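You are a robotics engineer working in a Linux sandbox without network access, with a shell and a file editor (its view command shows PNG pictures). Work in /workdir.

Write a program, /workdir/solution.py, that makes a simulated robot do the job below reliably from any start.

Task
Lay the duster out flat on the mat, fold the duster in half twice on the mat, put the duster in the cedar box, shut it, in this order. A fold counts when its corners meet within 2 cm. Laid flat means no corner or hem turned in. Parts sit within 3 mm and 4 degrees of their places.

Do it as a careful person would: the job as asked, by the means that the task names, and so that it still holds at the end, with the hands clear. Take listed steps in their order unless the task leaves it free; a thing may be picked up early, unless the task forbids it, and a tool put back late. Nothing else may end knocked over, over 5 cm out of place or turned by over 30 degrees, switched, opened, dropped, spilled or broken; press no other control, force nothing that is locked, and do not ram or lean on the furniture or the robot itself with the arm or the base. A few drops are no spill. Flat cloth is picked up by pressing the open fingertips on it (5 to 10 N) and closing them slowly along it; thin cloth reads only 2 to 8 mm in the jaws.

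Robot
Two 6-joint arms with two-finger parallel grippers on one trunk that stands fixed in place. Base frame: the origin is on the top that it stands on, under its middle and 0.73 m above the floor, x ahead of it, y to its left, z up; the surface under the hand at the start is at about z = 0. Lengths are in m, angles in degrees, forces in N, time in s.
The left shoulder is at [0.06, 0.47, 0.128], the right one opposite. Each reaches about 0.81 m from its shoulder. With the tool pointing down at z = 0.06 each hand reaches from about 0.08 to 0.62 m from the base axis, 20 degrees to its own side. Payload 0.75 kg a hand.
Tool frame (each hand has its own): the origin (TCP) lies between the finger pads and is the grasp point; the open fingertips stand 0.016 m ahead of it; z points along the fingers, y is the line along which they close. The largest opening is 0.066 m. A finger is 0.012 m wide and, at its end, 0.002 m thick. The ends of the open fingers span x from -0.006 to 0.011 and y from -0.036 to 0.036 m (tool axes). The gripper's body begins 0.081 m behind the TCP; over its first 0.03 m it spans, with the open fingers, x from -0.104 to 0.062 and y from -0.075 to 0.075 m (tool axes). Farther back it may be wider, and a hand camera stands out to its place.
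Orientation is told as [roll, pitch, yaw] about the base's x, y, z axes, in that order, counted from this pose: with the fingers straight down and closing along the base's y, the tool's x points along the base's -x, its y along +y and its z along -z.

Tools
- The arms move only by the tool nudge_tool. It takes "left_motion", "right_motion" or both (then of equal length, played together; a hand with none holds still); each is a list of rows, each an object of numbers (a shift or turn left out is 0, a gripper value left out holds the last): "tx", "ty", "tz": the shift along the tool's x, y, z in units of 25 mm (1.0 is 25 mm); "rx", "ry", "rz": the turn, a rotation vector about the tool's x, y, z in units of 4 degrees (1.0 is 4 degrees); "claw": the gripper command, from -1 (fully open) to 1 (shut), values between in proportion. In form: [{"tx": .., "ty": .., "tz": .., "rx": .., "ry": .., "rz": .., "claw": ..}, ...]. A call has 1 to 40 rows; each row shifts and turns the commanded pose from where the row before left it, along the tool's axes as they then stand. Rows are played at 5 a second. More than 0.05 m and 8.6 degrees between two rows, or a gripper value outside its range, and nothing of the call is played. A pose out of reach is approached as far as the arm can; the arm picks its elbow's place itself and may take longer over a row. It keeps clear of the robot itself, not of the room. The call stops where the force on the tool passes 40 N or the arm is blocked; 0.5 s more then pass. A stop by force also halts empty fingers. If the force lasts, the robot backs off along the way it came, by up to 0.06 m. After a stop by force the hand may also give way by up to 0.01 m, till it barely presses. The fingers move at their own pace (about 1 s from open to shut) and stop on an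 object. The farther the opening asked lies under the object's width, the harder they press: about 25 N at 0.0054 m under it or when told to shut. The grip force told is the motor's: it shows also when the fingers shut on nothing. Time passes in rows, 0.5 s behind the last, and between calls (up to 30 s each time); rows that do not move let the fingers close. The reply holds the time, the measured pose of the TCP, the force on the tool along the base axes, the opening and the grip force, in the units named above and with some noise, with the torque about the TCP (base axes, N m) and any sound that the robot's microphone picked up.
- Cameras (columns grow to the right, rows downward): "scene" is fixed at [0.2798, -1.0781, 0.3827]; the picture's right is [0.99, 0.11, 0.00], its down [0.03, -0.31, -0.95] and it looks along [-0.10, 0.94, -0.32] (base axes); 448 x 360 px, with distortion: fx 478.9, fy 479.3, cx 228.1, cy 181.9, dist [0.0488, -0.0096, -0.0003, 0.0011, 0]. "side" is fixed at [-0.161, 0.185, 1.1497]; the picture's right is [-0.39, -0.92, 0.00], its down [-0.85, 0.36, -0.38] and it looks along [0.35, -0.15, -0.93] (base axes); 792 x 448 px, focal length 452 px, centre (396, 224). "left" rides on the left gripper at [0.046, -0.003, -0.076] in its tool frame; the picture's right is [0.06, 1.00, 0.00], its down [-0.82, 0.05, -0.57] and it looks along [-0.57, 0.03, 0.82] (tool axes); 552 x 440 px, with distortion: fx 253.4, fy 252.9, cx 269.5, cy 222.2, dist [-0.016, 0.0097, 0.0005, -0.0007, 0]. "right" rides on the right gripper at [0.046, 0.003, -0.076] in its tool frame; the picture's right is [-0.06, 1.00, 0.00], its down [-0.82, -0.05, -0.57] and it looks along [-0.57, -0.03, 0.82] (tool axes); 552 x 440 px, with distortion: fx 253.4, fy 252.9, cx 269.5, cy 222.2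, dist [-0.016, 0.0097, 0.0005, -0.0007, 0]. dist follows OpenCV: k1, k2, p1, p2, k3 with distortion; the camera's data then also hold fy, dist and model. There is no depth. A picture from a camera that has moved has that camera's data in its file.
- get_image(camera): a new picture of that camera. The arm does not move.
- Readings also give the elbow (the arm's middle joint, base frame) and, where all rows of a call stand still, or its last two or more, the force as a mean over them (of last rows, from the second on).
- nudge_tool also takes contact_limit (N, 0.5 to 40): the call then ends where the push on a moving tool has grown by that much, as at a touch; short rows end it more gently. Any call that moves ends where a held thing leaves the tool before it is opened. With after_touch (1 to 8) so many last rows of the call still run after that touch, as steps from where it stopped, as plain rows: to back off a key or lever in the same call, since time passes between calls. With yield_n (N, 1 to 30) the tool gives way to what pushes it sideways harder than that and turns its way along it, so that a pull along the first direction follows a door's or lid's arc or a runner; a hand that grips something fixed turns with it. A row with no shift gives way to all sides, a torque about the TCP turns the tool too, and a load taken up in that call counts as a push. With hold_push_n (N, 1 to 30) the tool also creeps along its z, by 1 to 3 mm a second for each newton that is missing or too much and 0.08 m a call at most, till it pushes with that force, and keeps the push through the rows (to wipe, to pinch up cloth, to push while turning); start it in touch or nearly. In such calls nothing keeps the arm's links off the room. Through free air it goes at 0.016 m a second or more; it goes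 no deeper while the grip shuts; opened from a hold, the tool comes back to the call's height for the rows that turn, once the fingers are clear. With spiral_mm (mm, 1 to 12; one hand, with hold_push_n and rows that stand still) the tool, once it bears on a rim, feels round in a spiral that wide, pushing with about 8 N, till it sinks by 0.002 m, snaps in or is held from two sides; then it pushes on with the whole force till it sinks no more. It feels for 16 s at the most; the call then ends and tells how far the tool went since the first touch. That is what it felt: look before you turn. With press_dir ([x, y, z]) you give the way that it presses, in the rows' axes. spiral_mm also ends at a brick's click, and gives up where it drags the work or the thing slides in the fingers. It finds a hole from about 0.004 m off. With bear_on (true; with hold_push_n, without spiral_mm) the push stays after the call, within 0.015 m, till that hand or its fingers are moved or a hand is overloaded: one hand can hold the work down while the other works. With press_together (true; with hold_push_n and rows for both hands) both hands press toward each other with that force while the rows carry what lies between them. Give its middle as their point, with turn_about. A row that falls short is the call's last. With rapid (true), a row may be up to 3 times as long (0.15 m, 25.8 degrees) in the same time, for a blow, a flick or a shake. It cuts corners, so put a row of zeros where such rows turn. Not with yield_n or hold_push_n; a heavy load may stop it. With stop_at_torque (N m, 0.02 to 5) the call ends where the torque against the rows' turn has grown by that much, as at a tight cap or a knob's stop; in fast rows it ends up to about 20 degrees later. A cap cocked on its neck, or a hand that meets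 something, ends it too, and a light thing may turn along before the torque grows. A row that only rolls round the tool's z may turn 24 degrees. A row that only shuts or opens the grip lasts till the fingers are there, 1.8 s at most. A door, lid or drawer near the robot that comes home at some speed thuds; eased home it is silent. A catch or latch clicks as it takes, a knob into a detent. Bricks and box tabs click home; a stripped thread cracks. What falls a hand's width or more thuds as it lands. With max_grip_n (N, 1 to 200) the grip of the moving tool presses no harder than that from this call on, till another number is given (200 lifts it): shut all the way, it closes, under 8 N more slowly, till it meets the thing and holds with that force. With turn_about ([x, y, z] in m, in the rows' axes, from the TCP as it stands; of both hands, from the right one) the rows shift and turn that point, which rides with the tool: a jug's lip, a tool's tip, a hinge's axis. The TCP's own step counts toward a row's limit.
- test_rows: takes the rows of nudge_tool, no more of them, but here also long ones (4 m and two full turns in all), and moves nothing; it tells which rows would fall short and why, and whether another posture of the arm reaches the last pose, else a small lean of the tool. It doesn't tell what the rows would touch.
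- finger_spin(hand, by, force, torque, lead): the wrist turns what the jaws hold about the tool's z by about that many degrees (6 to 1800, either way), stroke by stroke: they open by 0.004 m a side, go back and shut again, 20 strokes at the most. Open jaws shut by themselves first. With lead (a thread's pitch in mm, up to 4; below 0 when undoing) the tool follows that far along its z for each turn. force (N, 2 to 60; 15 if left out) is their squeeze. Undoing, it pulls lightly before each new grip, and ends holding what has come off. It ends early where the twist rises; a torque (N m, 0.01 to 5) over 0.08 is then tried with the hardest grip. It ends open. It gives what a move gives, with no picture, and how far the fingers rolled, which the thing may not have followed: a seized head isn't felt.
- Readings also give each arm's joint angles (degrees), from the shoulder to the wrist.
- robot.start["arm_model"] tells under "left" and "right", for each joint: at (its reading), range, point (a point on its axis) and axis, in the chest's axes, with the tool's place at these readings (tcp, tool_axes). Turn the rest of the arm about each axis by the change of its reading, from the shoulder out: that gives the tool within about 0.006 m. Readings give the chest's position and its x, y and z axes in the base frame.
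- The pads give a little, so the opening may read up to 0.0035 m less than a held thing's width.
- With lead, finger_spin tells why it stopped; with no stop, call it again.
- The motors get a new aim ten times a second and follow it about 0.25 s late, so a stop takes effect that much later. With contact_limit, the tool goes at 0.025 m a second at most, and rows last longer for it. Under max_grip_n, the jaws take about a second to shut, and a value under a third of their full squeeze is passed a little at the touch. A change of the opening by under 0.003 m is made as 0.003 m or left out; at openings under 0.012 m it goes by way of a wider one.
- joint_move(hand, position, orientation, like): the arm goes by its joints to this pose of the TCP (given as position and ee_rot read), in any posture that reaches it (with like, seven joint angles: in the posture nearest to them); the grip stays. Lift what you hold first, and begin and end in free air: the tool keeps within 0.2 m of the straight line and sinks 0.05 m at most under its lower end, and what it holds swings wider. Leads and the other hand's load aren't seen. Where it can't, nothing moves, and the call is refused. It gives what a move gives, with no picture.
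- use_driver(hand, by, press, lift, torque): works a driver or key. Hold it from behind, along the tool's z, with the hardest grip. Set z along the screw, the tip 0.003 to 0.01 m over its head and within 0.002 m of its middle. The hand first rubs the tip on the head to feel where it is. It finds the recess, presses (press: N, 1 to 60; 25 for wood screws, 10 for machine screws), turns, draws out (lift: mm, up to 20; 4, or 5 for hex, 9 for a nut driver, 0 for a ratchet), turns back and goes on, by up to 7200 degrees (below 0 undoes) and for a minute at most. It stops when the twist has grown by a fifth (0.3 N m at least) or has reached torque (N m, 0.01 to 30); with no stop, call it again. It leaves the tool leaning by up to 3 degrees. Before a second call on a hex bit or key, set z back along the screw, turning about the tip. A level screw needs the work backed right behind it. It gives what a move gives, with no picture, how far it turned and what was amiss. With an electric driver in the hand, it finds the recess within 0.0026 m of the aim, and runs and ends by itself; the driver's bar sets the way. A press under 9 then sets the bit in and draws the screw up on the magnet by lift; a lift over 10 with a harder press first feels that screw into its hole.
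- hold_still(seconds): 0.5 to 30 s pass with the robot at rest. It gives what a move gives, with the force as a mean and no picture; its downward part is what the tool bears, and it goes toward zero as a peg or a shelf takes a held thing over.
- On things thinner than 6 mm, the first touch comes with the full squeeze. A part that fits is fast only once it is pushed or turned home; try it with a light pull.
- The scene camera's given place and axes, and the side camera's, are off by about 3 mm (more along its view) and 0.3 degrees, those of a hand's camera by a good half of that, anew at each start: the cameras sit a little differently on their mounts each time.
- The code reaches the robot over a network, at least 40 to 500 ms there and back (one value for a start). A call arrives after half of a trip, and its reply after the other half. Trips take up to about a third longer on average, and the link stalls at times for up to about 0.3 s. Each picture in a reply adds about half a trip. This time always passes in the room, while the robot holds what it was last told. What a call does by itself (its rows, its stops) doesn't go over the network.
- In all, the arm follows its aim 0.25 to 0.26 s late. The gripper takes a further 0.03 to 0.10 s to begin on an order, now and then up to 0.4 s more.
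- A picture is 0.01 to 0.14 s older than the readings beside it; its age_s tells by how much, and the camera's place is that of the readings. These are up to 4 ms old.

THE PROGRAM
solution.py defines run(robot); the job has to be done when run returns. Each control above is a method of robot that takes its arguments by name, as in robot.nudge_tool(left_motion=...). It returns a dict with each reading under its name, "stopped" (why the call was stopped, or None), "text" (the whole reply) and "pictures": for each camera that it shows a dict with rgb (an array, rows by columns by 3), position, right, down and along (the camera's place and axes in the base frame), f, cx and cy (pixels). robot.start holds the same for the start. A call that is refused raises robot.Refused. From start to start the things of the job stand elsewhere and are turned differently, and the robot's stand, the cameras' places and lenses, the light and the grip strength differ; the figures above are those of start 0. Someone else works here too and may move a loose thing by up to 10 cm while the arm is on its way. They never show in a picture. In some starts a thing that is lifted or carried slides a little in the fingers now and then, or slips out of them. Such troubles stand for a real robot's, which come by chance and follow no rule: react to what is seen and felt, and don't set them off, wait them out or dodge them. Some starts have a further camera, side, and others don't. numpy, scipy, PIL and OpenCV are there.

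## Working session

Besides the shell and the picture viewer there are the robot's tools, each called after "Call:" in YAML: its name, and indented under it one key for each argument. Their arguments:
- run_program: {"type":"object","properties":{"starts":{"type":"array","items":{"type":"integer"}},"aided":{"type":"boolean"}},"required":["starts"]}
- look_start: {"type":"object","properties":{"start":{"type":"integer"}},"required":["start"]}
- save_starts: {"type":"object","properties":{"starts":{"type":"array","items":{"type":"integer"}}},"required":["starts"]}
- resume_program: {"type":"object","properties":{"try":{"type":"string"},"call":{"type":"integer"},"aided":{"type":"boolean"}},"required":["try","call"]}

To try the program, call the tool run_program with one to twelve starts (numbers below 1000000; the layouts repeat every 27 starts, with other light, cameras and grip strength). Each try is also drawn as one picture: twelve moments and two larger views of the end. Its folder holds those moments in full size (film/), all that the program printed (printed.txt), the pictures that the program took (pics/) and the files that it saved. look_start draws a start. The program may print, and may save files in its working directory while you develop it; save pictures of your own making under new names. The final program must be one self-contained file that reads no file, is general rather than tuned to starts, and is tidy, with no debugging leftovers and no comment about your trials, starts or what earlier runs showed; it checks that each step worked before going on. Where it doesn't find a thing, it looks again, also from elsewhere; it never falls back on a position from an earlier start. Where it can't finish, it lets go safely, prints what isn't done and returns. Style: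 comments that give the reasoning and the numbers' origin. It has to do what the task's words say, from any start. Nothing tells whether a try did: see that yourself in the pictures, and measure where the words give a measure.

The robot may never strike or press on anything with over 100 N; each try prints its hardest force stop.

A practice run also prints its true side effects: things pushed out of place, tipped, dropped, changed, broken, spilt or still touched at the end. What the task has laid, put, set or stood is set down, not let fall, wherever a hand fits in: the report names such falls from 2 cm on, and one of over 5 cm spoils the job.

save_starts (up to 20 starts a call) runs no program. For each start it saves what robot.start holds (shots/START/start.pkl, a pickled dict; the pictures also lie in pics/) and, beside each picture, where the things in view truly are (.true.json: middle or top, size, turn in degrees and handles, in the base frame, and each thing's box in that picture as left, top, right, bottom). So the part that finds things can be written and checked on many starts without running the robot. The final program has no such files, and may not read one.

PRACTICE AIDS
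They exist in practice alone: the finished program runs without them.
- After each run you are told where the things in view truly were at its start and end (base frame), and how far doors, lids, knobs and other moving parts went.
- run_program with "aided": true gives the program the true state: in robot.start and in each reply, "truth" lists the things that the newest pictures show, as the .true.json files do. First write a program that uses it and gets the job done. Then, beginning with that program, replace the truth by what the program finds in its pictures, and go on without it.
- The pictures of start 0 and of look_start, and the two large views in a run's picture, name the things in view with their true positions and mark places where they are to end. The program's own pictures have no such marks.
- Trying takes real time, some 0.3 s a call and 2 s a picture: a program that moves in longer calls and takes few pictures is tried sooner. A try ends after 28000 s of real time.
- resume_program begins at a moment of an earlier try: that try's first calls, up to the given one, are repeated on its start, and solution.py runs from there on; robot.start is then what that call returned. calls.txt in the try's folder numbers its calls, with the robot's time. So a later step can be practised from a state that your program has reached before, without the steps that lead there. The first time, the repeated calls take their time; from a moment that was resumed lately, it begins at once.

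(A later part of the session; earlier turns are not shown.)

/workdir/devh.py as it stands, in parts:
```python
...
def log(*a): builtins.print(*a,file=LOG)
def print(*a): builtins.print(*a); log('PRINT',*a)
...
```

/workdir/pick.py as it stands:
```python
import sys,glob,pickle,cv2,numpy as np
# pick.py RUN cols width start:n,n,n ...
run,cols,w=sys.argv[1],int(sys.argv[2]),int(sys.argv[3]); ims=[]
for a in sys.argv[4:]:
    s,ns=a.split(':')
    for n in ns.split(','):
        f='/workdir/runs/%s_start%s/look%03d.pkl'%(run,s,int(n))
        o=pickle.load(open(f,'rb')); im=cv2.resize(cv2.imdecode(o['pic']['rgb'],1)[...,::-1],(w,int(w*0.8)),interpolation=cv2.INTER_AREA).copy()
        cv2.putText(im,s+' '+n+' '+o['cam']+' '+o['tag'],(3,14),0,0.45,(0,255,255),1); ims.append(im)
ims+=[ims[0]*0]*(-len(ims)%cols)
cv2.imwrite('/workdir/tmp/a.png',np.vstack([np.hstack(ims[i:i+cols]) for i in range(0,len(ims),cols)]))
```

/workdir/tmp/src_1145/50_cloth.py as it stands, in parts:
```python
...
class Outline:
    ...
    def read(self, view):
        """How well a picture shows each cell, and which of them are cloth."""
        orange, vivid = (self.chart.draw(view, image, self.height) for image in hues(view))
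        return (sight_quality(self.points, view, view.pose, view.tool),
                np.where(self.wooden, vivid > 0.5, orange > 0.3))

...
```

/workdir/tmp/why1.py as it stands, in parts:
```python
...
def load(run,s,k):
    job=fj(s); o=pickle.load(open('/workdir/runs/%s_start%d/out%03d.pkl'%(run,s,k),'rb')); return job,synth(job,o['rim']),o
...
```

```bash
cd /workdir && for s in 82 80; do echo == $s; awk '/STEP stow/{p=1} p' runs/097_start$s/log.txt | cut -c1-250 | grep -v test | head -75; done
```

```text
== 82
STEP stow t323 #192
 #195 t325.6 l 8 [0.2703, 0.1923, 0.1807] [-2.4, 25.7, -95.4] F [-6.1, 10.8, -3.2] w 0.066 0.1   
 #195 t325.6 r 8 [0.2659, -0.2727, 0.2114] [-0.6, 2.4, 51.4] F [-0.2, 1.3, 5.9] w 0.066 0.1   
 #196 look 36 left 
FOUND box [289.7 204.2] [0.0488] (array([289.7, 204.3,  35. ]), -90.0, 0) t326 #196
 #197 t328.5 l 8 [0.2712, 0.2705, 0.2116] [0.0, 1.3, -55.3] F [7.1, -7.2, 4.1] w 0.066 0.0   
 #199 t331.2 r 10 [0.2273, -0.0348, 0.0285] [44.9, 2.5, 75.5] F [1.8, -1.3, 10.1] w 0.0396 0.2   
 #200 t332.2 r 2 [0.2273, -0.0311, 0.0308] [45.8, 1.3, 75.3] F [-7.6, -8.7, 1.3] w 0.0399 0.1   
 #201 t333.4 r 3 [0.2305, -0.027, 0.0334] [45.6, 0.6, 75.3] F [-9.0, -11.6, 1.9] w 0.0399 0.0   
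 #202 t335.1 r 6 [0.2149, -0.0473, 0.0289] [45.5, 2.9, 75.1] F [11.3, 12.7, -3.4] w 0.0399 0.0   
 #203 t336.3 r 3 [0.2097, -0.0503, 0.0288] [45.4, 3.4, 75.1] F [12.0, 12.2, -3.3] w 0.0399 0.1   
 #204 t338.6 r 9 [0.2159, -0.0522, 0.0257] [45.4, 2.8, 75.5] F [-8.67, -10.31, 1.97] w 0.0036 5.0   
ACT nip True 0.0036
 #205 t340.4 r 6 [0.2158, -0.0658, 0.0433] [67.9, 1.6, 61.1] F [7.5, 9.1, -5.1] w 0.0033 4.7   
 #206 t341.4 r 2 [0.2168, -0.0635, 0.0587] [68.4, 1.6, 60.3] F [5.8, 6.5, -7.5] w 0.0033 5.6   
 #207 t344.4 l 12 [0.1516, -0.0231, 0.0447] [-44.5, -3.2, -5.0] F [0.9, -0.4, 2.9] w 0.066 0.0   
 #208 t345.4 l 2 [0.1524, -0.0227, 0.0416] [-44.4, -2.5, -4.0] F [-1.6, 7.3, 2.8] w 0.066 0.1   
 #209 t347.6 l 8 [0.1542, -0.0726, 0.0397] [-43.9, -3.1, -4.2] F [-3.1, 11.2, 2.9] w 0.066 0.0   
 #210 t357.3 l 9 [0.1526, -0.0756, 0.0405] [-44.2, -2.8, -4.8] F [-1.92, 5.53, 2.96] w 0.0023 17.2   
 #211 t359.3 r 4 [0.217, -0.0634, 0.0617] [68.4, 1.3, 60.3] F [0.72, 0.56, -0.14] w 0.0205 0.2   
 #212 t361.1 r 6 [0.2553, -0.0873, 0.077] [69.0, 1.9, 59.8] F [-1.4, 0.2, -7.6] w 0.0205 0.2   
 #213 look 37 left bite
ACT bite True 0.0023 [154, -87, 29] [7, 16, 12, 9, 16, 11] t361 #213
 #214 t364.0 r 11 [0.2679, -0.273, 0.2074] [-0.6, 3.2, 50.7] F [7.7, 6.4, 4.9] w 0.0657 0.0   
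 #215 t370.6 l 30 [0.2778, 0.2342, 0.0487] [-34.7, -2.6, -4.4] F [1.9, -0.8, 4.8] w 0.0023 16.7   
 #216 t371.9 l 4 [0.2742, 0.2311, 0.0484] [-33.9, -1.7, -4.2] F [-2.2, 1.7, -4.0] w 0.0201 0.1   
 #217 t374.3 l 9 [0.2748, 0.2851, 0.1278] [-34.1, -1.3, -4.4] F [0.7, -1.9, -7.7] w 0.0201 0.0   
 #219 t378.2 l 16 [0.2903, 0.1973, 0.1802] [-2.7, 25.6, -95.3] F [-6.4, 10.4, -4.1] w 0.0657 0.1   
 #220 look 38 left 
 #222 t380.9 l 4 [0.2131, 0.19, 0.1768] [-2.8, 26.4, -95.7] F [5.5, -12.6, 1.8] w 0.0657 0.1   
 #223 look 39 left 
 #225 t383.5 l 4 [0.1029, 0.2018, 0.1786] [-1.9, 26.2, -95.6] F [1.1, -11.9, 0.3] w 0.0657 0.1   
 #226 look 40 left 
 #228 t386.4 l 6 [0.31, 0.192, 0.1803] [-2.5, 25.5, -95.6] F [-7.3, 10.4, -4.8] w 0.0657 0.2   
 #229 look 41 left 
 #231 t389.5 l 6 [0.1514, 0.1144, 0.1792] [-2.2, 25.7, -95.5] F [-1.2, 12.1, -3.8] w 0.0657 0.2   
 #232 look 42 left 
 #234 t392.0 l 5 [0.0132, 0.1515, 0.1751] [-1.8, 26.4, -95.3] F [-0.6, -14.5, 1.1] w 0.0657 0.1   
 #235 look 43 left 
 #237 t394.9 l 6 [0.1623, 0.2789, 0.1809] [-2.2, 25.7, -95.4] F [1.6, -9.0, 2.6] w 0.0657 0.1   
 #238 look 44 left 
 #240 t397.6 l 5 [0.0137, 0.2642, 0.1802] [-1.6, 25.4, -95.3] F [-0.1, 0.5, -1.1] w 0.0657 0.1   
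 #241 look 45 left 
 #243 t400.9 l 9 [0.2598, 0.1034, 0.1788] [-2.3, 25.6, -95.5] F [-6.3, 14.6, -5.0] w 0.0657 0.0   
 #244 look 46 left 
PRINT Gave up: the box is not in sight.  Not done: put it in the box; shut the box.
 #245 t403.8 l 8 [0.2718, 0.2705, 0.2115] [0.4, 1.2, -55.4] F [6.6, -7.9, 4.0] w 0.0657 0.0   
END t404 #245
== 80
STEP stow t292 #175
 #178 t294.5 l 8 [0.2779, 0.1903, 0.1808] [4.7, 25.8, -87.7] F [-5.3, 10.8, -3.4] w 0.0659 0.1   
 #178 t294.5 r 8 [0.2768, -0.2677, 0.2106] [-0.8, 2.0, 50.0] F [7.2, 6.8, 3.8] w 0.0659 0.1   
 #179 look 35 left 
FOUND box [285.7 202.1] [-0.274] (array([285.8, 201.8,  35. ]), -90.0, 0) t294 #179
 #180 t297.5 l 8 [0.2764, 0.2702, 0.2116] [4.0, -0.2, -49.8] F [7.1, -8.9, 4.9] w 0.0659 0.0   
 #182 t300.5 r 11 [0.2189, -0.0166, 0.0299] [44.2, 2.3, 80.4] F [0.4, 1.2, 4.6] w 0.04 0.1   
 #183 t301.6 r 2 [0.2188, -0.0129, 0.0324] [44.6, 1.6, 80.0] F [-7.7, -10.6, 1.4] w 0.04 0.1   
 #184 t302.8 r 3 [0.2228, -0.0113, 0.031] [44.7, 1.5, 79.7] F [-8.5, -11.2, 1.2] w 0.04 0.1   
 #185 t304.6 r 6 [0.2107, -0.0344, 0.0266] [44.9, 2.8, 79.8] F [3.9, 4.9, -2.8] w 0.04 0.3   
 #186 t305.8 r 3 [0.2056, -0.0348, 0.0264] [44.9, 3.1, 80.0] F [9.4, 11.0, -0.7] w 0.0396 0.0   
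 #187 t308.2 r 9 [0.2093, -0.0365, 0.0235] [44.9, 2.8, 80.3] F [-6.32, -8.15, 3.19] w 0.004 30.9   
ACT nip True 0.004
 #188 t310.0 r 6 [0.2114, -0.0528, 0.0415] [67.1, 4.1, 66.0] F [8.7, 9.5, -8.8] w 0.0036 31.2   
 #189 t311.1 r 2 [0.213, -0.0469, 0.0582] [68.0, 1.9, 65.2] F [0.0, 1.1, -7.9] w 0.0036 30.7   
 #190 t314.7 l 13 [0.1328, -0.03, 0.046] [-44.6, -2.5, 4.1] F [3.2, -0.2, 2.4] w 0.0659 0.0   
 #191 t316.1 l 2 [0.1321, -0.0319, 0.0453] [-45.5, -2.2, 3.4] F [-0.2, -0.4, 1.8] w 0.0659 0.1   
 #192 t318.3 l 9 [0.1385, -0.0578, 0.0363] [-45.1, -1.1, 4.8] F [0.0, -3.8, -0.6] w 0.0659 0.0  STOP stopped in row 8 (left hand): the force on the tool passed its limit at 40 N (the readings are from after the  
 #193 t319.7 l 4 [0.1385, -0.0578, 0.0363] [-45.1, -1.1, 4.8] F [-0.05, -2.9, -1.05] w 0.0659 0.0   
 #194 t321.5 l 6 [0.1345, -0.0243, 0.0673] [-45.0, -0.9, 5.0] F [1.4, -12.2, -7.2] w 0.0659 0.1   
 #195 t323.1 r 4 [0.2135, -0.0464, 0.0605] [68.0, 1.6, 65.2] F [-2.25, -2.2, 0.05] w 0.0198 0.4   
 #196 t324.9 r 6 [0.2549, -0.0652, 0.0821] [68.0, 1.4, 65.2] F [-9.1, -6.8, 2.4] w 0.0198 0.0   
 #197 look 36 left bite
ACT bite False 0.0659 [144, -28, 56] [2, 15, 8, 8, 14, 8] t325 #197
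 #198 t326.7 r 4 [0.2564, -0.0631, 0.0422] [68.5, 1.4, 64.7] F [-1.8, -1.2, 1.0] w 0.0198 0.1  STOP stopped in row 4 (right hand): the force on the tool passed its limit at 43 N (the readings are from after the 
 #199 t328.3 r 4 [0.2563, -0.0632, 0.0421] [68.4, 1.2, 64.8] F [0.98, 1.12, -0.17] w 0.0396 0.0   
 #200 t329.8 l 4 [0.1346, -0.0209, 0.1053] [-43.9, -0.7, 5.2] F [0.2, -0.4, -8.7] w 0.0659 0.1   
 #200 t329.8 r 4 [0.2536, -0.0665, 0.1051] [68.4, 2.4, 64.8] F [2.2, 2.1, -7.2] w 0.0396 0.1   
 #203 t333.3 l 12 [0.2713, 0.2691, 0.2042] [3.0, -0.4, -48.9] F [0.0, -0.7, -5.9] w 0.0659 0.1   
 #203 t333.3 r 12 [0.159, -0.0936, 0.2372] [-1.0, 10.0, 44.1] F [0.1, 2.5, -5.3] w 0.0659 0.0   
 #204 look 37 right 
 #206 t335.8 r 5 [0.1099, 0.0135, 0.1869] [-0.9, 8.7, 44.1] F [-2.7, -17.7, -5.5] w 0.0659 0.1   
 #207 look 38 right 
QUAD 8 box t336 #207 open 0.26 mid [165, -88] sides [138, 136, 138, 136] diag [191, 196] blunt [2, 3, 1, 2] tip [106, 117, 105, 103] stray 1 true sides [1, 9, 4, 7] diag [10, 6] open 0.27 top 0.016 z[3, 13, 13, 13] GAPS [2, 15, 8, 8, 14, 8] [[89, -14
 #210 t339.0 l 9 [0.2911, 0.1901, 0.1803] [4.8, 25.2, -87.4] F [-6.6, 11.2, -4.6] w 0.0659 0.1   
 #210 t339.0 r 9 [0.2741, -0.2676, 0.2152] [0.0, -0.4, 49.0] F [5.5, 6.2, 3.2] w 0.0659 0.0   
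 #211 look 39 left 
FOUND box [285.8 202.4] [-0.2628] (array([285.8, 201.8,  35. ]), -90.0, 0) t339 #211
 #212 t342.1 l 8 [0.2739, 0.2697, 0.2085] [3.6, -0.4, -49.4] F [6.0, -7.5, 4.0] w 0.0659 0.1   
 #214 t345.0 r 10 [0.2518, -0.0209, 0.0434] [43.8, 0.3, 66.0] F [1.5, 0.9, 3.6] w 0.0396 0.1   
 #215 t346.0 r 2 [0.2505, -0.0197, 0.0371] [44.5, 0.5, 65.9] F [1.8, -0.2, 3.3] w 0.0396 0.1   
 #216 t347.2 r 3 [0.2507, -0.02, 0.0291] [44.5, 0.7, 65.8] F [-0.1, -0.4, 3.7] w 0.0396 0.0   
 #217 t349.1 r 6 [0.2371, -0.0396, 0.0264] [44.4, -0.5, 64.8] F [11.7, 10.0, 1.4] w 0.0392 0.0   
 #218 t350.4 r 3 [0.234, -0.041, 0.0267] [44.2, -0.4, 64.3] F [11.8, 7.5, 3.0] w 0.0396 0.1   
 #219 t352.8 r 9 [0.2279, -0.0439, 0.0179] [44.1, 0.2, 66.2] F [-4.79, -5.83, 3.17] w 0.0108 29.4   
ACT nip True 0.0108
 #220 t354.6 r 6 [0.2337, -0.053, 0.053] [67.0, 1.4, 51.8] F [8.4, 9.0, -8.1] w 0.0104 29.6   
 #221 t355.7 r 2 [0.2337, -0.0528, 0.0612] [67.7, 1.3, 51.6] F [5.1, 6.5, -7.2] w 0.0104 29.5   
 #222 t358.7 l 12 [0.1594, -0.0215, 0.0459] [-44.3, -2.2, -9.5] F [1.5, -1.7, 4.2] w 0.0659 0.1   
 #223 t359.7 l 2 [0.1585, -0.0203, 0.0409] [-44.0, -1.9, -9.5] F [1.2, -0.7, 3.0] w 0.0659 0.1   
 #224 t361.5 l 9 [0.1584, -0.036, 0.0327] [-43.9, -1.0, -8.5] F [1.5, -5.1, -2.2] w 0.0659 0.1  STOP stopped in row 7 (left hand): the force on the tool passed its limit at 40 N (the readings are from after the  
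 #225 t362.9 l 4 [0.1584, -0.0359, 0.0327] [-43.9, -1.1, -8.5] F [1.94, -4.18, -1.57] w 0.0659 0.1   
 #226 t364.8 l 6 [0.1635, -0.0016, 0.063] [-43.5, -1.1, -8.5] F [2.9, -11.9, -6.8] w 0.0659 0.0   
 #227 t367.1 r 4 [0.2337, -0.0532, 0.0628] [67.8, 1.2, 51.7] F [-2.8, -2.0, 0.9] w 0.0209 0.3   
 #228 t369.4 r 6 [0.2671, -0.0816, 0.0739] [68.0, 2.4, 51.8] F [-0.1, 1.2, -6.2] w 0.0205 0.0   
 #229 look 40 left bite
ACT bite False 0.0659 [168, -9, 57] [2, 20, 11, 7, 18, 9] t369 #229
 #230 t372.3 r 4 [0.2667, -0.0816, 0.0744] [68.2, 2.4, 52.0] F [-3.32, -2.36, 0.37] w 0.0396 0.1   
 #231 t373.8 l 4 [0.1646, 0.0021, 0.1075] [-43.0, -0.6, -8.0] F [-0.5, -1.0, -8.0] w 0.0659 0.2   
 #231 t373.8 r 4 [0.2692, -0.0815, 0.1017] [68.2, 2.4, 51.5] F [2.2, 2.4, -6.9] w 0.0396 0.2   
 #234 t377.3 l 12 [0.2736, 0.2713, 0.2086] [2.9, -0.4, -49.0] F [1.0, -1.5, -5.4] w 0.0659 0.1   
 #234 t377.3 r 12 [0.167, -0.0825, 0.2326] [-1.4, 10.6, 44.4] F [0.3, 2.3, -5.9] w 0.0655 0.0   
 #235 look 41 right 
QUAD 9 box t377 #235 open 0.27 mid [196, -91] sides [141, 138, 140, 134] diag [194, 197] blunt [3, 4, 1, 3] tip [104, 121, 106, 111] stray 3 true sides [1, 16, 8, 7] diag [15, 8] open 0.27 top 0.018 z[3, 13, 13, 13] GAPS [2, 20, 11, 7, 18, 9] [[104, 
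 #238 t380.1 l 8 [0.2911, 0.1915, 0.1838] [4.7, 24.9, -87.4] F [-6.5, 11.7, -4.8] w 0.0659 0.1   
 #238 t380.1 r 8 [0.273, -0.2655, 0.2113] [-0.4, 0.3, 49.5] F [6.4, 6.6, 2.8] w 0.0655 0.1   
 #239 look 42 left 
FOUND box [285.8 202.3] [-0.2505] (array([285.8, 201.8,  35. ]), -90.0, 0) t380 #239
 #240 t383.3 l 8 [0.2745, 0.2711, 0.2142] [3.5, -1.1, -49.4] F [7.6, -7.9, 3.7] w 0.0659 0.0   
 #242 t386.0 r 9 [0.2988, -0.0543, 0.0391] [43.9, 0.3, 47.1] F [-0.2, -0.3, 4.1] w 0.0396 0.1   
 #243 t387.0 r 2 [0.3007, -0.0549, 0.0347] [44.6, 0.8, 46.3] F [-1.1, -1.0, 3.9] w 0.0396 0.0   
 #244 t388.2 r 3 [0.3013, -0.0544, 0.0307] [44.7, 0.8, 46.2] F [-0.2, -1.3, 3.9] w 0.0396 0.1   
 #245 t390.1 r 6 [0.2858, -0.0672, 0.0262] [44.5, 0.1, 45.3] F [13.3, 5.9, 1.3] w 0.0392 0.1   
 #246 t391.5 r 4 [0.2783, -0.067, 0.0261] [44.3, 0.3, 45.0] F [11.7, 5.2, -0.4] w 0.0392 0.0   
 #247 t394.0 r 9 [0.2719, -0.0687, 0.0197] [44.2, 0.1, 47.2] F [-4.56, -3.27, 3.07] w 0.0086 22.1   
```

```bash
cd /workdir && python3 pick.py 097 3 520 82:37,38,46 && python3 - <<'E'
import pickle,glob,numpy as np
for s in (74,77,80,81,82,83):
    for f in sorted(glob.glob('/workdir/runs/097_start%d/look*.pkl'%s)):
        d=pickle.load(open(f,'rb'))
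        if d['tag']=='bite' or last=='bite' if 'last' in dir() else False:
            t=d['truth'].get('duster'); print(s,f[-7:-4],d['tag'],np.round(np.array(t['own_corners'])*1000).astype(int).tolist(),t['top_z'],t.get('centre'))
        last=d['tag']
E
ls runs/097_start82 | head -30
```

```text
74 038 bite [[91, -172, 3], [94, -172, 1], [100, -163, 6], [96, -160, 4]] 0.054 [0.159, -0.107, 0.014]
74 039  [[211, 121, 19], [212, 120, 18], [217, 139, 24], [213, 141, 21]] 0.035 [0.277, 0.195, 0.021]
77 040 bite [[111, -168, 2], [111, -163, 1], [114, -170, 9], [110, -169, 8]] 0.061 [0.167, -0.105, 0.02]
77 041  [[208, 144, 19], [207, 149, 18], [214, 146, 30], [210, 148, 30]] 0.038 [0.276, 0.206, 0.021]
80 036 bite [[92, -145, 3], [93, -145, 1], [102, -142, 13], [99, -145, 6]] 0.016 [0.168, -0.089, 0.004]
80 037  [[92, -145, 3], [93, -145, 1], [102, -142, 13], [99, -145, 6]] 0.016 [0.168, -0.089, 0.004]
80 040 bite [[107, -118, 3], [106, -119, 1], [122, -120, 13], [114, -118, 5]] 0.018 [0.198, -0.092, 0.004]
80 041  [[107, -118, 3], [106, -119, 1], [122, -120, 13], [114, -118, 5]] 0.018 [0.198, -0.092, 0.004]
80 043 bite [[124, -98, 3], [123, -97, 1], [138, -102, 12], [132, -98, 4]] 0.066 [0.211, -0.09, 0.026]
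80 044  [[218, 163, 18], [241, 205, 18], [231, 175, 24], [223, 179, 20]] 0.057 [0.293, 0.223, 0.029]
81 037 bite [[116, -170, 3], [122, -169, 1], [114, -167, 5], [114, -167, 3]] 0.064 [0.171, -0.101, 0.018]
81 038  [[232, 140, 20], [235, 140, 18], [227, 147, 23], [224, 149, 22]] 0.051 [0.285, 0.21, 0.024]
82 037 bite [[88, -177, 6], [93, -176, 1], [98, -166, 13], [88, -168, 6]] 0.054 [0.156, -0.112, 0.01]
82 038  [[300, 67, 22], [299, 80, 8], [228, 145, 42], [232, 139, 43]] 0.071 [0.282, 0.162, 0.035]
83 039 bite [[116, -172, 3], [96, -170, 1], [106, -171, 4], [123, -172, 1]] 0.068 [0.174, -0.114, 0.02]
83 040  [[236, 138, 19], [211, 147, 21], [223, 145, 27], [240, 137, 19]] 0.04 [0.284, 0.211, 0.022]
calls.txt
film
film.png
log.txt
look001.pkl
look002.pkl
look003.pkl
look004.pkl
look005.pkl
look006.pkl
look007.pkl
look008.pkl
look009.pkl
look010.pkl
look011.pkl
look012.pkl
look013.pkl
look014.pkl
look015.pkl
look016.pkl
look017.pkl
look018.pkl
look019.pkl
look020.pkl
look021.pkl
look022.pkl
look023.pkl
look024.pkl
look025.pkl
look026.pkl
```

View /workdir/tmp/a.png

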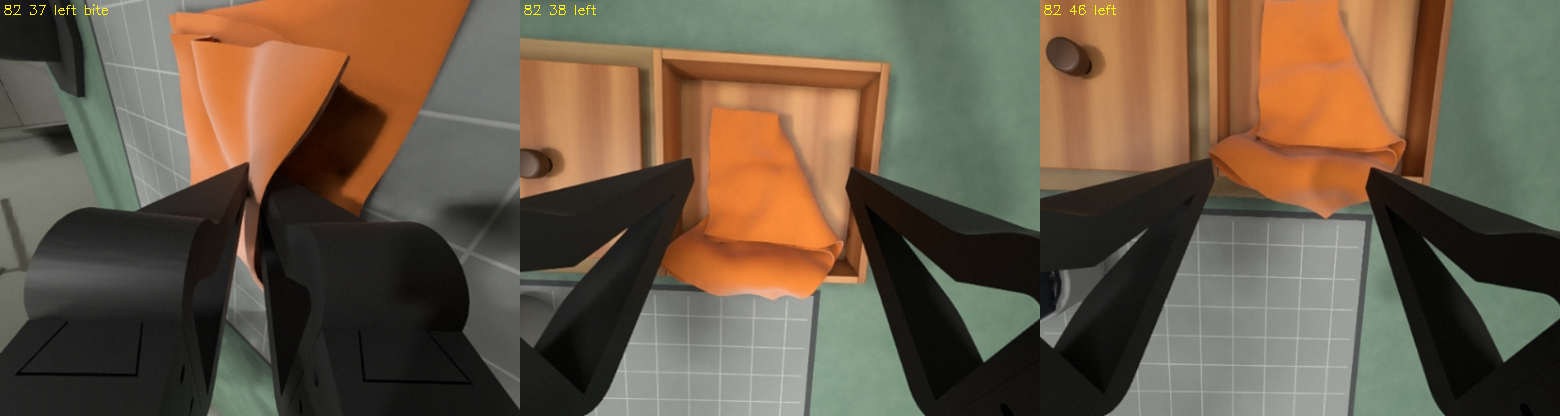

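```bash
cd /workdir && cat > tmp/st.py <<'E'
import sys,re,glob
for run in sys.argv[1:]:
  for d in sorted(glob.glob('/workdir/runs/%s_start*'%run),key=lambda d:int(d.split('start')[-1])):
    try: L=open(d+'/log.txt').read().split('\n')
    except: continue
    for i,l in enumerate(L):
        if l.startswith('ACT nip'):
            out=[]
            for k in range(i+1,min(i+16,len(L))):
                m=re.match(r' #\d+ t[\d.]+ l (\d+) (\[.*?\]) (\[.*?\]) F (\[.*?\]) w ([\d.]+)',L[k])
                if m: p=eval(m.group(2)); out.append('%d,%d,%.1f%s'%(p[0]*1000,p[1]*1000,p[2]*1000,'!' if 'STOP' in L[k] else ''))
                if L[k].startswith('ACT bite'): out.append(L[k][9:80]); break
            q=[x for x in L[k:k+25] if x.startswith('QUAD')]
            print(run,d.split('start')[-1],l[8:],' '.join(out),'=>',re.search(r'GAPS (\[.*?\])',q[0]).group(1) if q and 'GAPS' in q[0] else '')
E
python3 tmp/st.py 08{4,5,6,7,8,9} 09{0,1,2,3,4,5,6,7}
```

```text
091 50 True 0.0033 147,-14,47.5 148,-14,44.7 152,-59,37.7 150,-61,37.9 True 0.003 [160, -71, 26] [12, 10, 19, 26, 14, 15] t731 #411 => [8, 9, 22, 30, 12, 21]
091 51 True 0.004 162,-28,55.8 164,-29,51.9 165,-76,45.5 164,-78,45.2 True 0.0035 [158, -89, 24] [3, 14, 9, 7, 13, 7] t358 #208 => [5, 9, 9, 4, 11, 4]
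091 52 True 0.0038 163,-30,46.1 160,-31,44.2 162,-80,42.0 161,-81,42.1 True 0.0032 [161, -92, 29] [8, 4, 12, 2, 10, 9] t329 #195 => [12, 4, 17, 6, 13, 18]
091 53 True 0.0031 153,-34,46.4 155,-34,43.4 155,-79,37.1 153,-81,35.7 True 0.0029 [163, -87, 24] [6, 12, 14, 4, 13, 7] t567 #349 => [2, 12, 14, 3, 13, 3]
091 54 True 0.0044 162,-23,43.3 163,-24,43.5 162,-67,38.0 160,-68,38.4 True 0.0031 [154, -78, 26] [5, 12, 9, 14, 14, 10] t706 #447 => [3, 15, 8, 14, 13, 14]
091 56 True 0.004 155,-29,43.2 160,-31,43.8 167,-78,37.2 166,-79,37.0 True 0.0032 [167, -93, 26] [11, 4, 10, 17, 7, 10] t649 #392 => [11, 3, 6, 17, 11, 9]
091 58 False 0.0 False 0.0659 [274, 272, 199] [5, 13, 28, 11, 18, 15] t348 #221 => [5, 13, 28, 11, 18, 15]
091 58 False 0.0 False 0.0659 [273, 273, 199] [5, 12, 28, 11, 18, 16] t378 #244 => [5, 12, 28, 11, 18, 16]
091 58 False 0.0 False 0.0659 [274, 273, 199] [5, 13, 28, 11, 18, 16] t404 #264 => [5, 13, 28, 11, 18, 16]
091 58 True 0.0035 144,-46,49.3 158,-43,45.7 163,-88,38.4 162,-90,38.1 True 0.0034 [167, -105, 26] [12, 9, 2, 8, 6, 9] t838 #507 => [10, 5, 2, 8, 6, 4]
091 59 True 0.0034 161,-26,45.7 162,-29,45.2 152,-69,38.7 151,-71,39.6 True 0.0031 [151, -81, 27] [6, 13, 8, 3, 10, 9] t368 #212 => [5, 15, 13, 1, 14, 7]
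095 60 True 0.0036 162,-20,45.2 164,-20,44.3 166,-69,40.9 164,-70,41.1 True 0.0032 [162, -78, 27] [10, 19, 4, 23, 25, 16] t889 #486 => [11, 14, 6, 18, 20, 9]
095 61 True 0.0035 168,-23,56.1 167,-20,47.7 170,-63,39.7 167,-64,39.2 True 0.0044 [172, -76, 26] [9, 8, 19, 5, 14, 13] t979 #525 => [12, 9, 16, 5, 18, 8]
095 69 True 0.0086 141,-44,48.4 153,-43,43.4 155,-97,43.0 154,-97,41.9 True 0.004 [150, -105, 26] [11, 15, 42, 23, 25, 30] t863 #460 => [13, 12, 37, 18, 24, 27]
095 71 True 0.0061 132,-39,47.9 146,-36,44.5 152,-84,38.4 150,-85,38.7 True 0.003 [156, -92, 26] [4, 7, 15, 18, 10, 19] t669 #343 => [2, 4, 15, 17, 5, 16]
097 74 True 0.002 155,-18,44.9 154,-19,43.6 154,-68,38.2 152,-69,37.5 True 0.0035 [147, -74, 24] [4, 12, 5, 13, 13, 13] t379 #206 => [2, 21, 5, 20, 20, 21]
097 77 True 0.004 126,-44,42.9 132,-43,42.8 145,-85,39.8 145,-85,38.4 True 0.0076 [155, -94, 27] [5, 11, 4, 6, 8, 9] t433 #282 => [5, 14, 4, 12, 13, 12]
097 80 True 0.004 132,-30,46.0 132,-31,45.3 138,-57,36.3! 138,-57,36.3 134,-24,67.3 False 0.0659 [144, -28, 56] [2, 15, 8, 8, 14, 8] t325 #197 => [2, 15, 8, 8, 14, 8]
097 80 True 0.0108 159,-21,45.9 158,-20,40.9 158,-36,32.7! 158,-35,32.7 163,-1,63.0 False 0.0659 [168, -9, 57] [2, 20, 11, 7, 18, 9] t369 #229 => [2, 20, 11, 7, 18, 9]
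097 80 True 0.0086 216,-27,44.9 215,-25,37.7 195,-64,31.2 192,-66,29.1 True 0.0054 [193, -75, 25] [2, 19, 11, 8, 17, 10] t411 #256 => [48, 32, 10, 17, 19, 32]
097 81 True 0.0033 156,-24,43.6 159,-24,42.9 158,-75,39.2 156,-76,38.9 True 0.003 [151, -86, 26] [6, 9, 2, 4, 4, 8] t374 #205 => [4, 12, 4, 12, 9, 15]
097 82 True 0.0036 151,-23,44.7 152,-22,41.6 154,-72,39.7 152,-75,40.5 True 0.0023 [154, -87, 29] [7, 16, 12, 9, 16, 11] t361 #213 => 
097 83 True 0.0048 168,-41,48.2 169,-43,47.9 171,-86,38.3 170,-88,38.7 True 0.0033 [171, -100, 25] [20, 10, 17, 7, 10, 27] t412 #255 => [27, 14, 20, 4, 17, 31]
```

```bash
cd /workdir && cat src/50_cloth.py && for r in 091 095 097; do for d in runs/${r}_start*; do grep -hE "^QUAD [0-9]+ (F2|box) " $d/log.txt | sed -E 's/QUAD [0-9]+ //; s/t[0-9]+ #[0-9]+ //; s/mid \[[^]]*\] //; s/true sides.*GAPS/G/; s/\[\[.*//' | sed "s/^/${d#runs/} /"; done; done
```

```text
# ---------------------------------------------------------------- seeing the duster

SIDE = 0.27     # the duster's edge
# Its outline along x and y: flat, folded once and folded twice.
SQUARE, STRIP, PACKET = (SIDE, SIDE), (SIDE, SIDE / 2), (SIDE / 2, SIDE / 2)
ORANGE = 0.55   # what hues() gives halfway across its edge


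def behind_fingers(points, camera, tool):
    """Which of these points the open fingers hide from their own hand's camera."""
    eye = (inverse(tool) @ camera)[:3, 3]
    rays = (points - camera[:3, 3]) @ tool[:3, :3]
    share = (np.sign(rays[..., 1]) * FULL_OPENING / 2 - eye[1]) / (rays[..., 1] + 1e-9)
    x, back = eye[0] + share * rays[..., 0], TIP_AHEAD - eye[2] - share * rays[..., 2]
    # A finger's inner face is a triangle that widens toward the palm; 4 mm are added all round.
    return (back > -0.004) & (x < 0.013 + 0.32 * back) & ((x > -0.005 - 0.2 * back) | (back > 0.06))


def sight_quality(points, view, camera, tool):
    """How steeply a hand's camera looks down on these points; 0 where it does not see them."""
    pixels = view.project(points, camera)
    inside = np.all((pixels > 3) & (pixels < np.array(view.rgb.shape[1::-1]) - 4), axis=-1)
    steep = (camera[2, 3] - points[..., 2]) / np.linalg.norm(points - camera[:3, 3], axis=-1)
    return np.where(inside & (steep > 0.6) & ~behind_fingers(points, camera, tool), steep, 0)


def hues(view):
    """Two images: how orange each pixel is, and whether it is too vivid to be cedar.

    With the mat taken as grey, the log of red over blue is 1.4 on the duster, and still 1.1 where
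    its red is overexposed.  Green over blue tells it from the wood, but for the box's dim walls.
    """
    red, green, blue = np.moveaxis((view.rgb + 3) / view.arm.grey, 2, 0)
    bright = (red - blue > 0.8) | (view.rgb[..., 0] > 245)
    return np.log(red / blue), (np.log(green / blue) > 0.58) & bright


class Outline:
    """The duster as seen from above, put together from several pictures."""

    CELL = 0.002

    def __init__(self, middle, height, wooden):
        self.chart, self.height = Chart(middle, 1.0, self.CELL), height
        self.points = np.dstack([self.chart.places, np.full(self.chart.places.shape[:2], height)])
        self.wooden = wooden(self.chart.places)
        self.quality = np.zeros(self.wooden.shape)
        self.orange = np.zeros(self.wooden.shape, bool)
        self.mask = None

    def add(self, view):
        """Takes over the cells that this picture shows more steeply than those before it."""
        quality = sight_quality(self.points, view, view.pose, view.tool)
        orange, vivid = (self.chart.draw(view, image, self.height) for image in hues(view))
        orange = np.where(self.wooden, vivid > 0.5, orange > ORANGE)
        self.orange = np.where(quality > self.quality, orange, self.orange)
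        self.quality = np.maximum(quality, self.quality)
        cloth = grow(shrink(self.orange, 1), 1)
        # Parts that a finger cuts apart in the picture still belong together.
        labels, count = ndimage.label(cloth | (grow(cloth, 20) & (self.quality == 0)))
        sizes = np.bincount(labels[cloth], minlength=count + 1)
        big_enough = sizes.max() * self.CELL ** 2 > 0.03 * SIDE ** 2
        self.mask = ndimage.binary_fill_holes(cloth & (labels == sizes.argmax())) if big_enough else None

    def unseen(self):
        """Points that may be cloth and have not been in a picture."""
        blank = (self.quality == 0) & ~self.mask
        return self.points[blank & grow(blank & grow(self.mask, 2), 20)]

    def close(self):
        """Traces the rim in steps of 2 mm, anticlockwise."""
        contours = cv2.findContours(self.mask.astype(np.uint8), cv2.RETR_EXTERNAL, cv2.CHAIN_APPROX_NONE)[0]
        rim = self.chart.places[tuple(max(contours, key=len)[:, 0, ::-1].T)]
        rim = ndimage.gaussian_filter1d(rim, 0.8, axis=0, mode="wrap")
        if cv2.contourArea(rim.astype(np.float32), oriented=True) < 0:
            rim = rim[::-1]
        rim = np.vstack([rim, rim[:1]])
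        way = np.r_[0, np.cumsum(np.linalg.norm(np.diff(rim, axis=0), axis=1))]
        steps = np.arange(0, way[-1], self.CELL)
        self.rim = np.stack([np.interp(steps, way, rim[:, axis]) for axis in (0, 1)], 1)
        self.middle = self.chart.places[self.mask].mean(0)
        self.openness = self.mask.sum() * self.CELL ** 2 / SIDE ** 2
        self.depth = ndimage.distance_transform_edt(self.mask) * self.CELL
        return self

    def inside(self, places):
        """How far these places lie inside the rim."""
        return self.chart.at(self.depth, np.asarray(places, float))

    def angles(self, length):
        """The inner angle at each point of the rim, between chords of this length."""
        ahead, behind = (np.roll(self.rim, by * round(length / self.CELL), 0) - self.rim for by in (-1, 1))
        return np.degrees(np.angle((behind @ [1, 1j]) / (ahead @ [1, 1j]))) % 360

    def corners(self):
        """The indices of the rim's outward corners."""
        angles = (self.angles(0.012) + self.angles(0.026)) / 2
        sharpest = angles == ndimage.minimum_filter1d(angles, 17, mode="wrap")
        return np.flatnonzero(sharpest & (angles < 150))

    def stretch_of_rim(self, first, last):
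        return self.rim[(first + np.arange((last - first) % len(self.rim) + 1)) % len(self.rim)]

    def hems(self):
        """Straight runs of the rim that may be whole hems, as (doubt, first index, last index)."""
        corners, found = self.corners(), []
        # A clean corner is square both close up and farther in; a pleated one is a narrow tail.
        skew = (np.abs(self.angles(0.026) - 90) + np.abs(self.angles(0.06) - 90)) / 2
        for first in corners:
            for last in corners:
                run = self.stretch_of_rim(first, last)
                length = norm(run[-1] - run[0])
                if not 0.6 * SIDE < length < 1.08 * SIDE or len(run) * self.CELL > 1.15 * length:
                    continue
                bow = np.abs((run - run[0]) @ across(unit(run[-1] - run[0]))).max()
                # A run that goes round a further corner may pass from one layer's hem to another's.
                passed = np.count_nonzero((corners - first - 1) % len(self.rim) < len(run) - 2)
                doubt = abs(length - SIDE) / 0.025 + bow / 0.015 + skew[[first, last]].sum() / 45 + 2.5 * passed
                found.append((float(doubt), first, last))
        return sorted(found)


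class Quad:
    """Four straight sides fitted to an outline; its corners run anticlockwise from the near right."""

    def __init__(self, outline):
        self.outline, rim = outline, outline.rim
        corners = cv2.boxPoints(cv2.minAreaRect((rim * 1000).astype(np.float32))).astype(float) / 1000
        corners = np.array(sorted(corners, key=lambda corner: bearing(corner - corners.mean(0))))
        for reach in (0.02, 0.012, 0.006, 0.004):
            normals, offsets = [], []
            for start, end in zip(corners, np.roll(corners, -1, 0)):
                inward = across(unit(end - start))
                share, off = (rim - start) @ (end - start) / norm(end - start) ** 2, (rim - start) @ inward
                near = (np.abs(share - 0.5) < 0.42) & (np.abs(off) < reach)
                slope, offset = np.polyfit(share[near], off[near], 1) if near.sum() > 15 else (0, 0)
                normals.append(across(unit(end - start + slope * inward)))
                offsets.append(normals[-1] @ (start + offset * inward))
            corners = np.array([np.linalg.lstsq([normals[i - 1], normals[i]], [offsets[i - 1], offsets[i]],
                                                rcond=None)[0] for i in range(4)])
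        self.corners, self.middle = corners, corners.mean(0)
        self.sides = np.linalg.norm(np.roll(corners, -1, 0) - corners, axis=1)
        self.diagonals = np.linalg.norm(corners[2:] - corners[:2], axis=1)
        # How far the cloth falls short of each corner, and how far its rim strays from the sides.
        self.blunt = np.linalg.norm(rim[:, None] - corners, axis=2).min(0)
        self.stray = np.abs((rim @ np.array(normals).T - offsets).min(1)).max()

    def at(self, ahead, left):
        """The point at these shares (0 to 1) of the way from the near side and from the right one."""
        return vec((1 - ahead) * (1 - left), ahead * (1 - left), ahead * left, (1 - ahead) * left) @ self.corners

    def is_open(self):
        """Whether the cloth lies at its full size, whatever its corners do."""
        return self.sides.min() > SIDE - 0.016 and self.blunt.max() < 0.05

    def is_rippled(self):
        """Whether all corners are out, so that only ripples can keep the cloth from its shape."""
        return self.sides.min() > SIDE - 0.025 and self.blunt.max() < 0.0095 and self.stray < 0.011

    def is_flat(self):
        """A corner or hem that is turned in costs 13 mm or more: the cloth bends no tighter."""
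        return (self.sides.min() > SIDE - 0.01 and self.diagonals.min() > np.sqrt(2) * SIDE - 0.016
                and self.blunt.max() < 0.009 and self.stray < 0.009)

    def is_folded(self, length, width, arched=False):
        """Whether all layers lie on one oblong; corners 2 cm apart would add 1 cm or more to it.

        An arch in the cloth shortens its sides and bends their outline.
        """
        excess = self.sides - [length, width, length, width]
        short, blunt, stray = (0.035, 0.018, 0.015) if arched else (0.014, 0.014, 0.012)
        return -short < excess.min() and excess.max() < 0.012 and self.blunt.max() < blunt and self.stray < stray
091_start49 F2 open 0.27 sides [150, 133, 129, 142] diag [196, 194] blunt [6, 5, 1, 3] tip [113, 125, 106, 108] stray 8 G [19, 8, 12, 23, 16, 7] 
091_start49 F2 open 0.27 sides [150, 133, 130, 142] diag [196, 196] blunt [6, 5, 1, 4] tip [118, 125, 111, 117] stray 8 G [19, 8, 12, 23, 16, 7] 
091_start50 F2 open 0.26 sides [133, 137, 135, 142] diag [198, 189] blunt [4, 4, 3, 6] tip [119, 126, 114, 126] stray 4 G [11, 11, 18, 26, 16, 15] 
091_start50 box open 0.25 sides [140, 132, 121, 140] diag [185, 191] blunt [4, 4, 1, 3] tip [111, 113, 115, 99] stray 3 G [8, 9, 22, 30, 12, 21] 
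091_start51 F2 open 0.26 sides [137, 137, 135, 139] diag [197, 190] blunt [5, 1, 3, 3] tip [130, 105, 114, 115] stray 3 G [3, 13, 12, 5, 12, 6] 
091_start51 box open 0.22 sides [121, 139, 107, 134] diag [178, 177] blunt [5, 5, 5, 3] tip [128, 113, 116, 119] stray 4 G [5, 9, 9, 4, 11, 4] 
091_start51 box open 0.24 sides [128, 142, 113, 142] diag [188, 184] blunt [5, 5, 8, 2] tip [124, 107, 116, 105] stray 5 G [5, 9, 9, 4, 11, 4] 
091_start52 F2 open 0.26 sides [139, 137, 136, 134] diag [192, 194] blunt [3, 3, 3, 2] tip [117, 115, 114, 105] stray 2 G [8, 7, 15, 2, 13, 9] 
091_start52 box open 0.26 sides [134, 135, 130, 143] diag [190, 193] blunt [4, 1, 1, 11] tip [123, 95, 107, 111] stray 9 G [12, 4, 17, 6, 13, 18] 
091_start53 F2 open 0.26 sides [140, 133, 130, 140] diag [199, 184] blunt [7, 3, 3, 3] tip [129, 116, 100, 116] stray 5 G [7, 13, 15, 4, 13, 8] 
091_start53 box open 0.26 sides [137, 135, 130, 139] diag [193, 189] blunt [11, 2, 0, 5] tip [111, 110, 93, 139] stray 9 G [2, 12, 14, 3, 13, 3] 
091_start54 F2 open 0.26 sides [139, 139, 131, 137] diag [201, 185] blunt [8, 5, 3, 3] tip [120, 129, 92, 129] stray 5 G [5, 15, 10, 14, 18, 10] 
091_start54 box open 0.25 sides [138, 134, 131, 135] diag [192, 189] blunt [6, 2, 2, 3] tip [117, 106, 97, 108] stray 4 G [3, 15, 8, 14, 13, 14] 
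091_start56 F2 open 0.26 sides [144, 133, 129, 138] diag [199, 185] blunt [7, 6, 3, 0] tip [120, 126, 98, 117] stray 7 G [11, 4, 12, 20, 9, 11] 
091_start56 box open 0.25 sides [141, 135, 125, 131] diag [193, 183] blunt [9, 2, 1, 1] tip [142, 105, 105, 98] stray 6 G [11, 3, 6, 17, 11, 9] 
091_start57 F2 open 0.30 sides [169, 138, 125, 203] diag [242, 200] blunt [54, 2, 2, 2] tip [110, 113, 101, 117] stray 36 G [8, 67, 5, 68, 70, 65] 
091_start57 F2 open 0.31 sides [168, 138, 126, 204] diag [242, 203] blunt [53, 3, 2, 2] tip [110, 113, 106, 115] stray 36 G [8, 67, 5, 68, 70, 65] 
091_start58 F2 open 0.24 sides [137, 144, 116, 133] diag [195, 180] blunt [7, 5, 7, 2] tip [124, 129, 125, 107] stray 5 G [5, 13, 29, 11, 18, 16] 
091_start58 box open 0.25 sides [135, 142, 119, 138] diag [184, 193] blunt [5, 6, 5, 2] tip [114, 117, 117, 115] stray 7 G [5, 13, 28, 11, 18, 15] 
091_start58 box open 0.25 sides [135, 141, 116, 138] diag [183, 192] blunt [6, 6, 5, 2] tip [110, 106, 115, 117] stray 7 G [5, 12, 28, 11, 18, 16] 
091_start58 box open 0.25 sides [135, 140, 118, 138] diag [182, 193] blunt [5, 7, 6, 2] tip [121, 116, 119, 106] stray 7 G [5, 13, 28, 11, 18, 16] 
091_start58 box open 0.25 sides [135, 140, 119, 140] diag [184, 193] blunt [5, 6, 5, 3] tip [123, 114, 117, 111] stray 6 G [5, 13, 28, 11, 18, 16] 
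091_start58 F2 open 0.26 sides [138, 141, 128, 133] diag [196, 186] blunt [4, 7, 3, 1] tip [124, 129, 91, 116] stray 4 G [8, 9, 2, 6, 4, 9] 
091_start58 box open 0.25 sides [137, 134, 127, 135] diag [191, 186] blunt [7, 5, 2, 2] tip [127, 114, 96, 97] stray 5 G [10, 5, 2, 8, 6, 4] 
091_start59 F2 open 0.27 sides [138, 139, 133, 143] diag [198, 193] blunt [2, 5, 2, 5] tip [103, 127, 111, 108] stray 4 G [7, 15, 12, 3, 13, 9] 
091_start59 box open 0.22 sides [119, 143, 111, 131] diag [179, 179] blunt [1, 5, 4, 2] tip [105, 112, 110, 105] stray 4 G [5, 15, 13, 1, 14, 7] 
091_start59 box open 0.24 sides [125, 145, 118, 137] diag [185, 186] blunt [4, 5, 6, 2] tip [103, 122, 115, 105] stray 4 G [5, 15, 13, 1, 14, 7] 
095_start60 F2 open 0.27 sides [140, 136, 133, 145] diag [200, 192] blunt [11, 2, 2, 2] tip [112, 124, 105, 105] stray 9 G [14, 20, 6, 23, 23, 16] 
095_start60 box open 0.25 sides [133, 135, 126, 140] diag [194, 184] blunt [9, 2, 2, 3] tip [99, 115, 105, 123] stray 8 G [11, 14, 6, 18, 20, 9] 
095_start61 F2 open 0.27 sides [135, 139, 138, 143] diag [199, 193] blunt [9, 2, 3, 4] tip [132, 114, 117, 126] stray 6 G [11, 8, 16, 3, 13, 14] 
095_start61 box open 0.24 sides [135, 138, 120, 136] diag [193, 181] blunt [14, 1, 3, 5] tip [128, 103, 119, 120] stray 9 G [12, 9, 16, 5, 18, 8] 
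095_start62 F2 open 0.27 sides [129, 135, 139, 157] diag [195, 200] blunt [8, 3, 4, 20] tip [116, 105, 133, 105] stray 17 G [3, 31, 7, 28, 32, 26] 
095_start63 F2 open 0.28 sides [145, 136, 132, 156] diag [211, 191] blunt [23, 1, 1, 4] tip [105, 105, 105, 117] stray 17 G [6, 27, 6, 34, 30, 30] 
095_start65 F2 open 0.28 sides [142, 136, 134, 151] diag [202, 196] blunt [14, 2, 1, 3] tip [106, 115, 117, 113] stray 11 G [5, 19, 17, 31, 22, 27] 
095_start67 F2 open 0.27 sides [139, 136, 133, 149] diag [199, 194] blunt [9, 2, 1, 3] tip [119, 113, 116, 106] stray 6 G [18, 13, 27, 11, 18, 23] 
095_start68 F2 open 0.27 sides [136, 139, 137, 147] diag [197, 198] blunt [4, 4, 3, 7] tip [114, 117, 114, 115] stray 6 G [15, 3, 13, 2, 13, 15] 
095_start69 F2 open 0.27 sides [135, 140, 136, 146] diag [205, 189] blunt [10, 4, 5, 1] tip [131, 134, 126, 99] stray 7 G [11, 11, 33, 19, 20, 27] 
095_start69 box open 0.23 sides [130, 133, 119, 132] diag [186, 178] blunt [11, 6, 10, 4] tip [133, 127, 129, 107] stray 21 G [13, 12, 37, 18, 24, 27] 
095_start71 F2 open 0.27 sides [139, 138, 133, 142] diag [197, 193] blunt [6, 3, 2, 1] tip [109, 117, 114, 105] stray 4 G [3, 8, 13, 18, 11, 17] 
095_start71 box open 0.25 sides [135, 137, 121, 138] diag [192, 184] blunt [9, 3, 5, 1] tip [113, 117, 135, 108] stray 7 G [2, 4, 15, 17, 5, 16] 
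097_start72 F2 open 0.52 sides [271, 133, 278, 136] diag [305, 307] blunt [4, 4, 7, 6] tip [117, 115, 126, 111] stray 5 G [2, 266, 7, 271, 265, 272] 
097_start72 F2 open 0.52 sides [272, 133, 282, 136] diag [308, 307] blunt [4, 3, 9, 5] tip [117, 115, 126, 106] stray 6 G [2, 267, 7, 271, 265, 272] 
097_start72 F2 open 0.51 sides [270, 132, 279, 136] diag [305, 306] blunt [5, 4, 6, 6] tip [111, 123, 120, 116] stray 4 G [3, 266, 7, 270, 265, 272] 
097_start74 F2 open 0.27 sides [139, 143, 134, 136] diag [199, 191] blunt [2, 2, 7, 4] tip [98, 117, 128, 116] stray 5 G [5, 9, 5, 7, 8, 5] 
097_start74 box open 0.25 sides [124, 137, 129, 145] diag [189, 189] blunt [15, 0, 1, 14] tip [136, 103, 105, 105] stray 11 G [2, 21, 5, 20, 20, 21] 
097_start77 F2 open 0.26 sides [135, 137, 136, 135] diag [190, 195] blunt [3, 1, 3, 3] tip [116, 107, 115, 116] stray 2 G [2, 14, 2, 10, 12, 12] 
097_start77 box open 0.24 sides [127, 135, 124, 134] diag [183, 185] blunt [4, 3, 0, 5] tip [120, 128, 111, 119] stray 3 G [5, 14, 4, 12, 13, 12] 
097_start78 F2 open 0.49 sides [278, 140, 237, 139] diag [278, 306] blunt [6, 31, 6, 2] tip [117, 123, 94, 111] stray 22 G [7, 265, 28, 252, 272, 245] 
097_start79 F2 open 0.25 sides [140, 133, 118, 143] diag [188, 189] blunt [13, 7, 3, 6] tip [124, 127, 117, 124] stray 9 G [5, 19, 4, 13, 16, 14] 
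097_start80 F2 open 0.26 sides [138, 142, 136, 132] diag [196, 191] blunt [3, 2, 6, 2] tip [107, 104, 129, 114] stray 4 G [2, 16, 9, 9, 14, 10] 
097_start80 box open 0.26 sides [138, 136, 138, 136] diag [191, 196] blunt [2, 3, 1, 2] tip [106, 117, 105, 103] stray 1 G [2, 15, 8, 8, 14, 8] 
097_start80 box open 0.27 sides [141, 138, 140, 134] diag [194, 197] blunt [3, 4, 1, 3] tip [104, 121, 106, 111] stray 3 G [2, 20, 11, 7, 18, 9] 
097_start80 box open 0.23 sides [134, 139, 146, 99] diag [195, 169] blunt [4, 3, 2, 15] tip [115, 103, 86, 146] stray 13 G [48, 32, 10, 17, 19, 32] 
097_start81 F2 open 0.27 sides [138, 145, 137, 135] diag [200, 192] blunt [5, 5, 3, 6] tip [131, 124, 103, 126] stray 4 G [6, 12, 7, 1, 7, 6] 
097_start81 box open 0.23 sides [124, 144, 110, 138] diag [184, 182] blunt [6, 4, 6, 4] tip [126, 111, 127, 116] stray 4 G [4, 12, 4, 12, 9, 15] 
097_start82 F2 open 0.27 sides [139, 144, 135, 142] diag [201, 195] blunt [4, 5, 8, 8] tip [107, 119, 118, 134] stray 6 G [6, 20, 13, 5, 16, 8] 
097_start83 F2 open 0.26 sides [146, 134, 126, 134] diag [197, 184] blunt [4, 3, 1, 5] tip [118, 117, 119, 145] stray 12 G [22, 13, 19, 6, 13, 29] 
097_start83 box open 0.26 sides [133, 139, 133, 137] diag [198, 185] blunt [12, 1, 2, 3] tip [106, 106, 103, 129] stray 10 G [27, 14, 20, 4, 17, 31] 
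```

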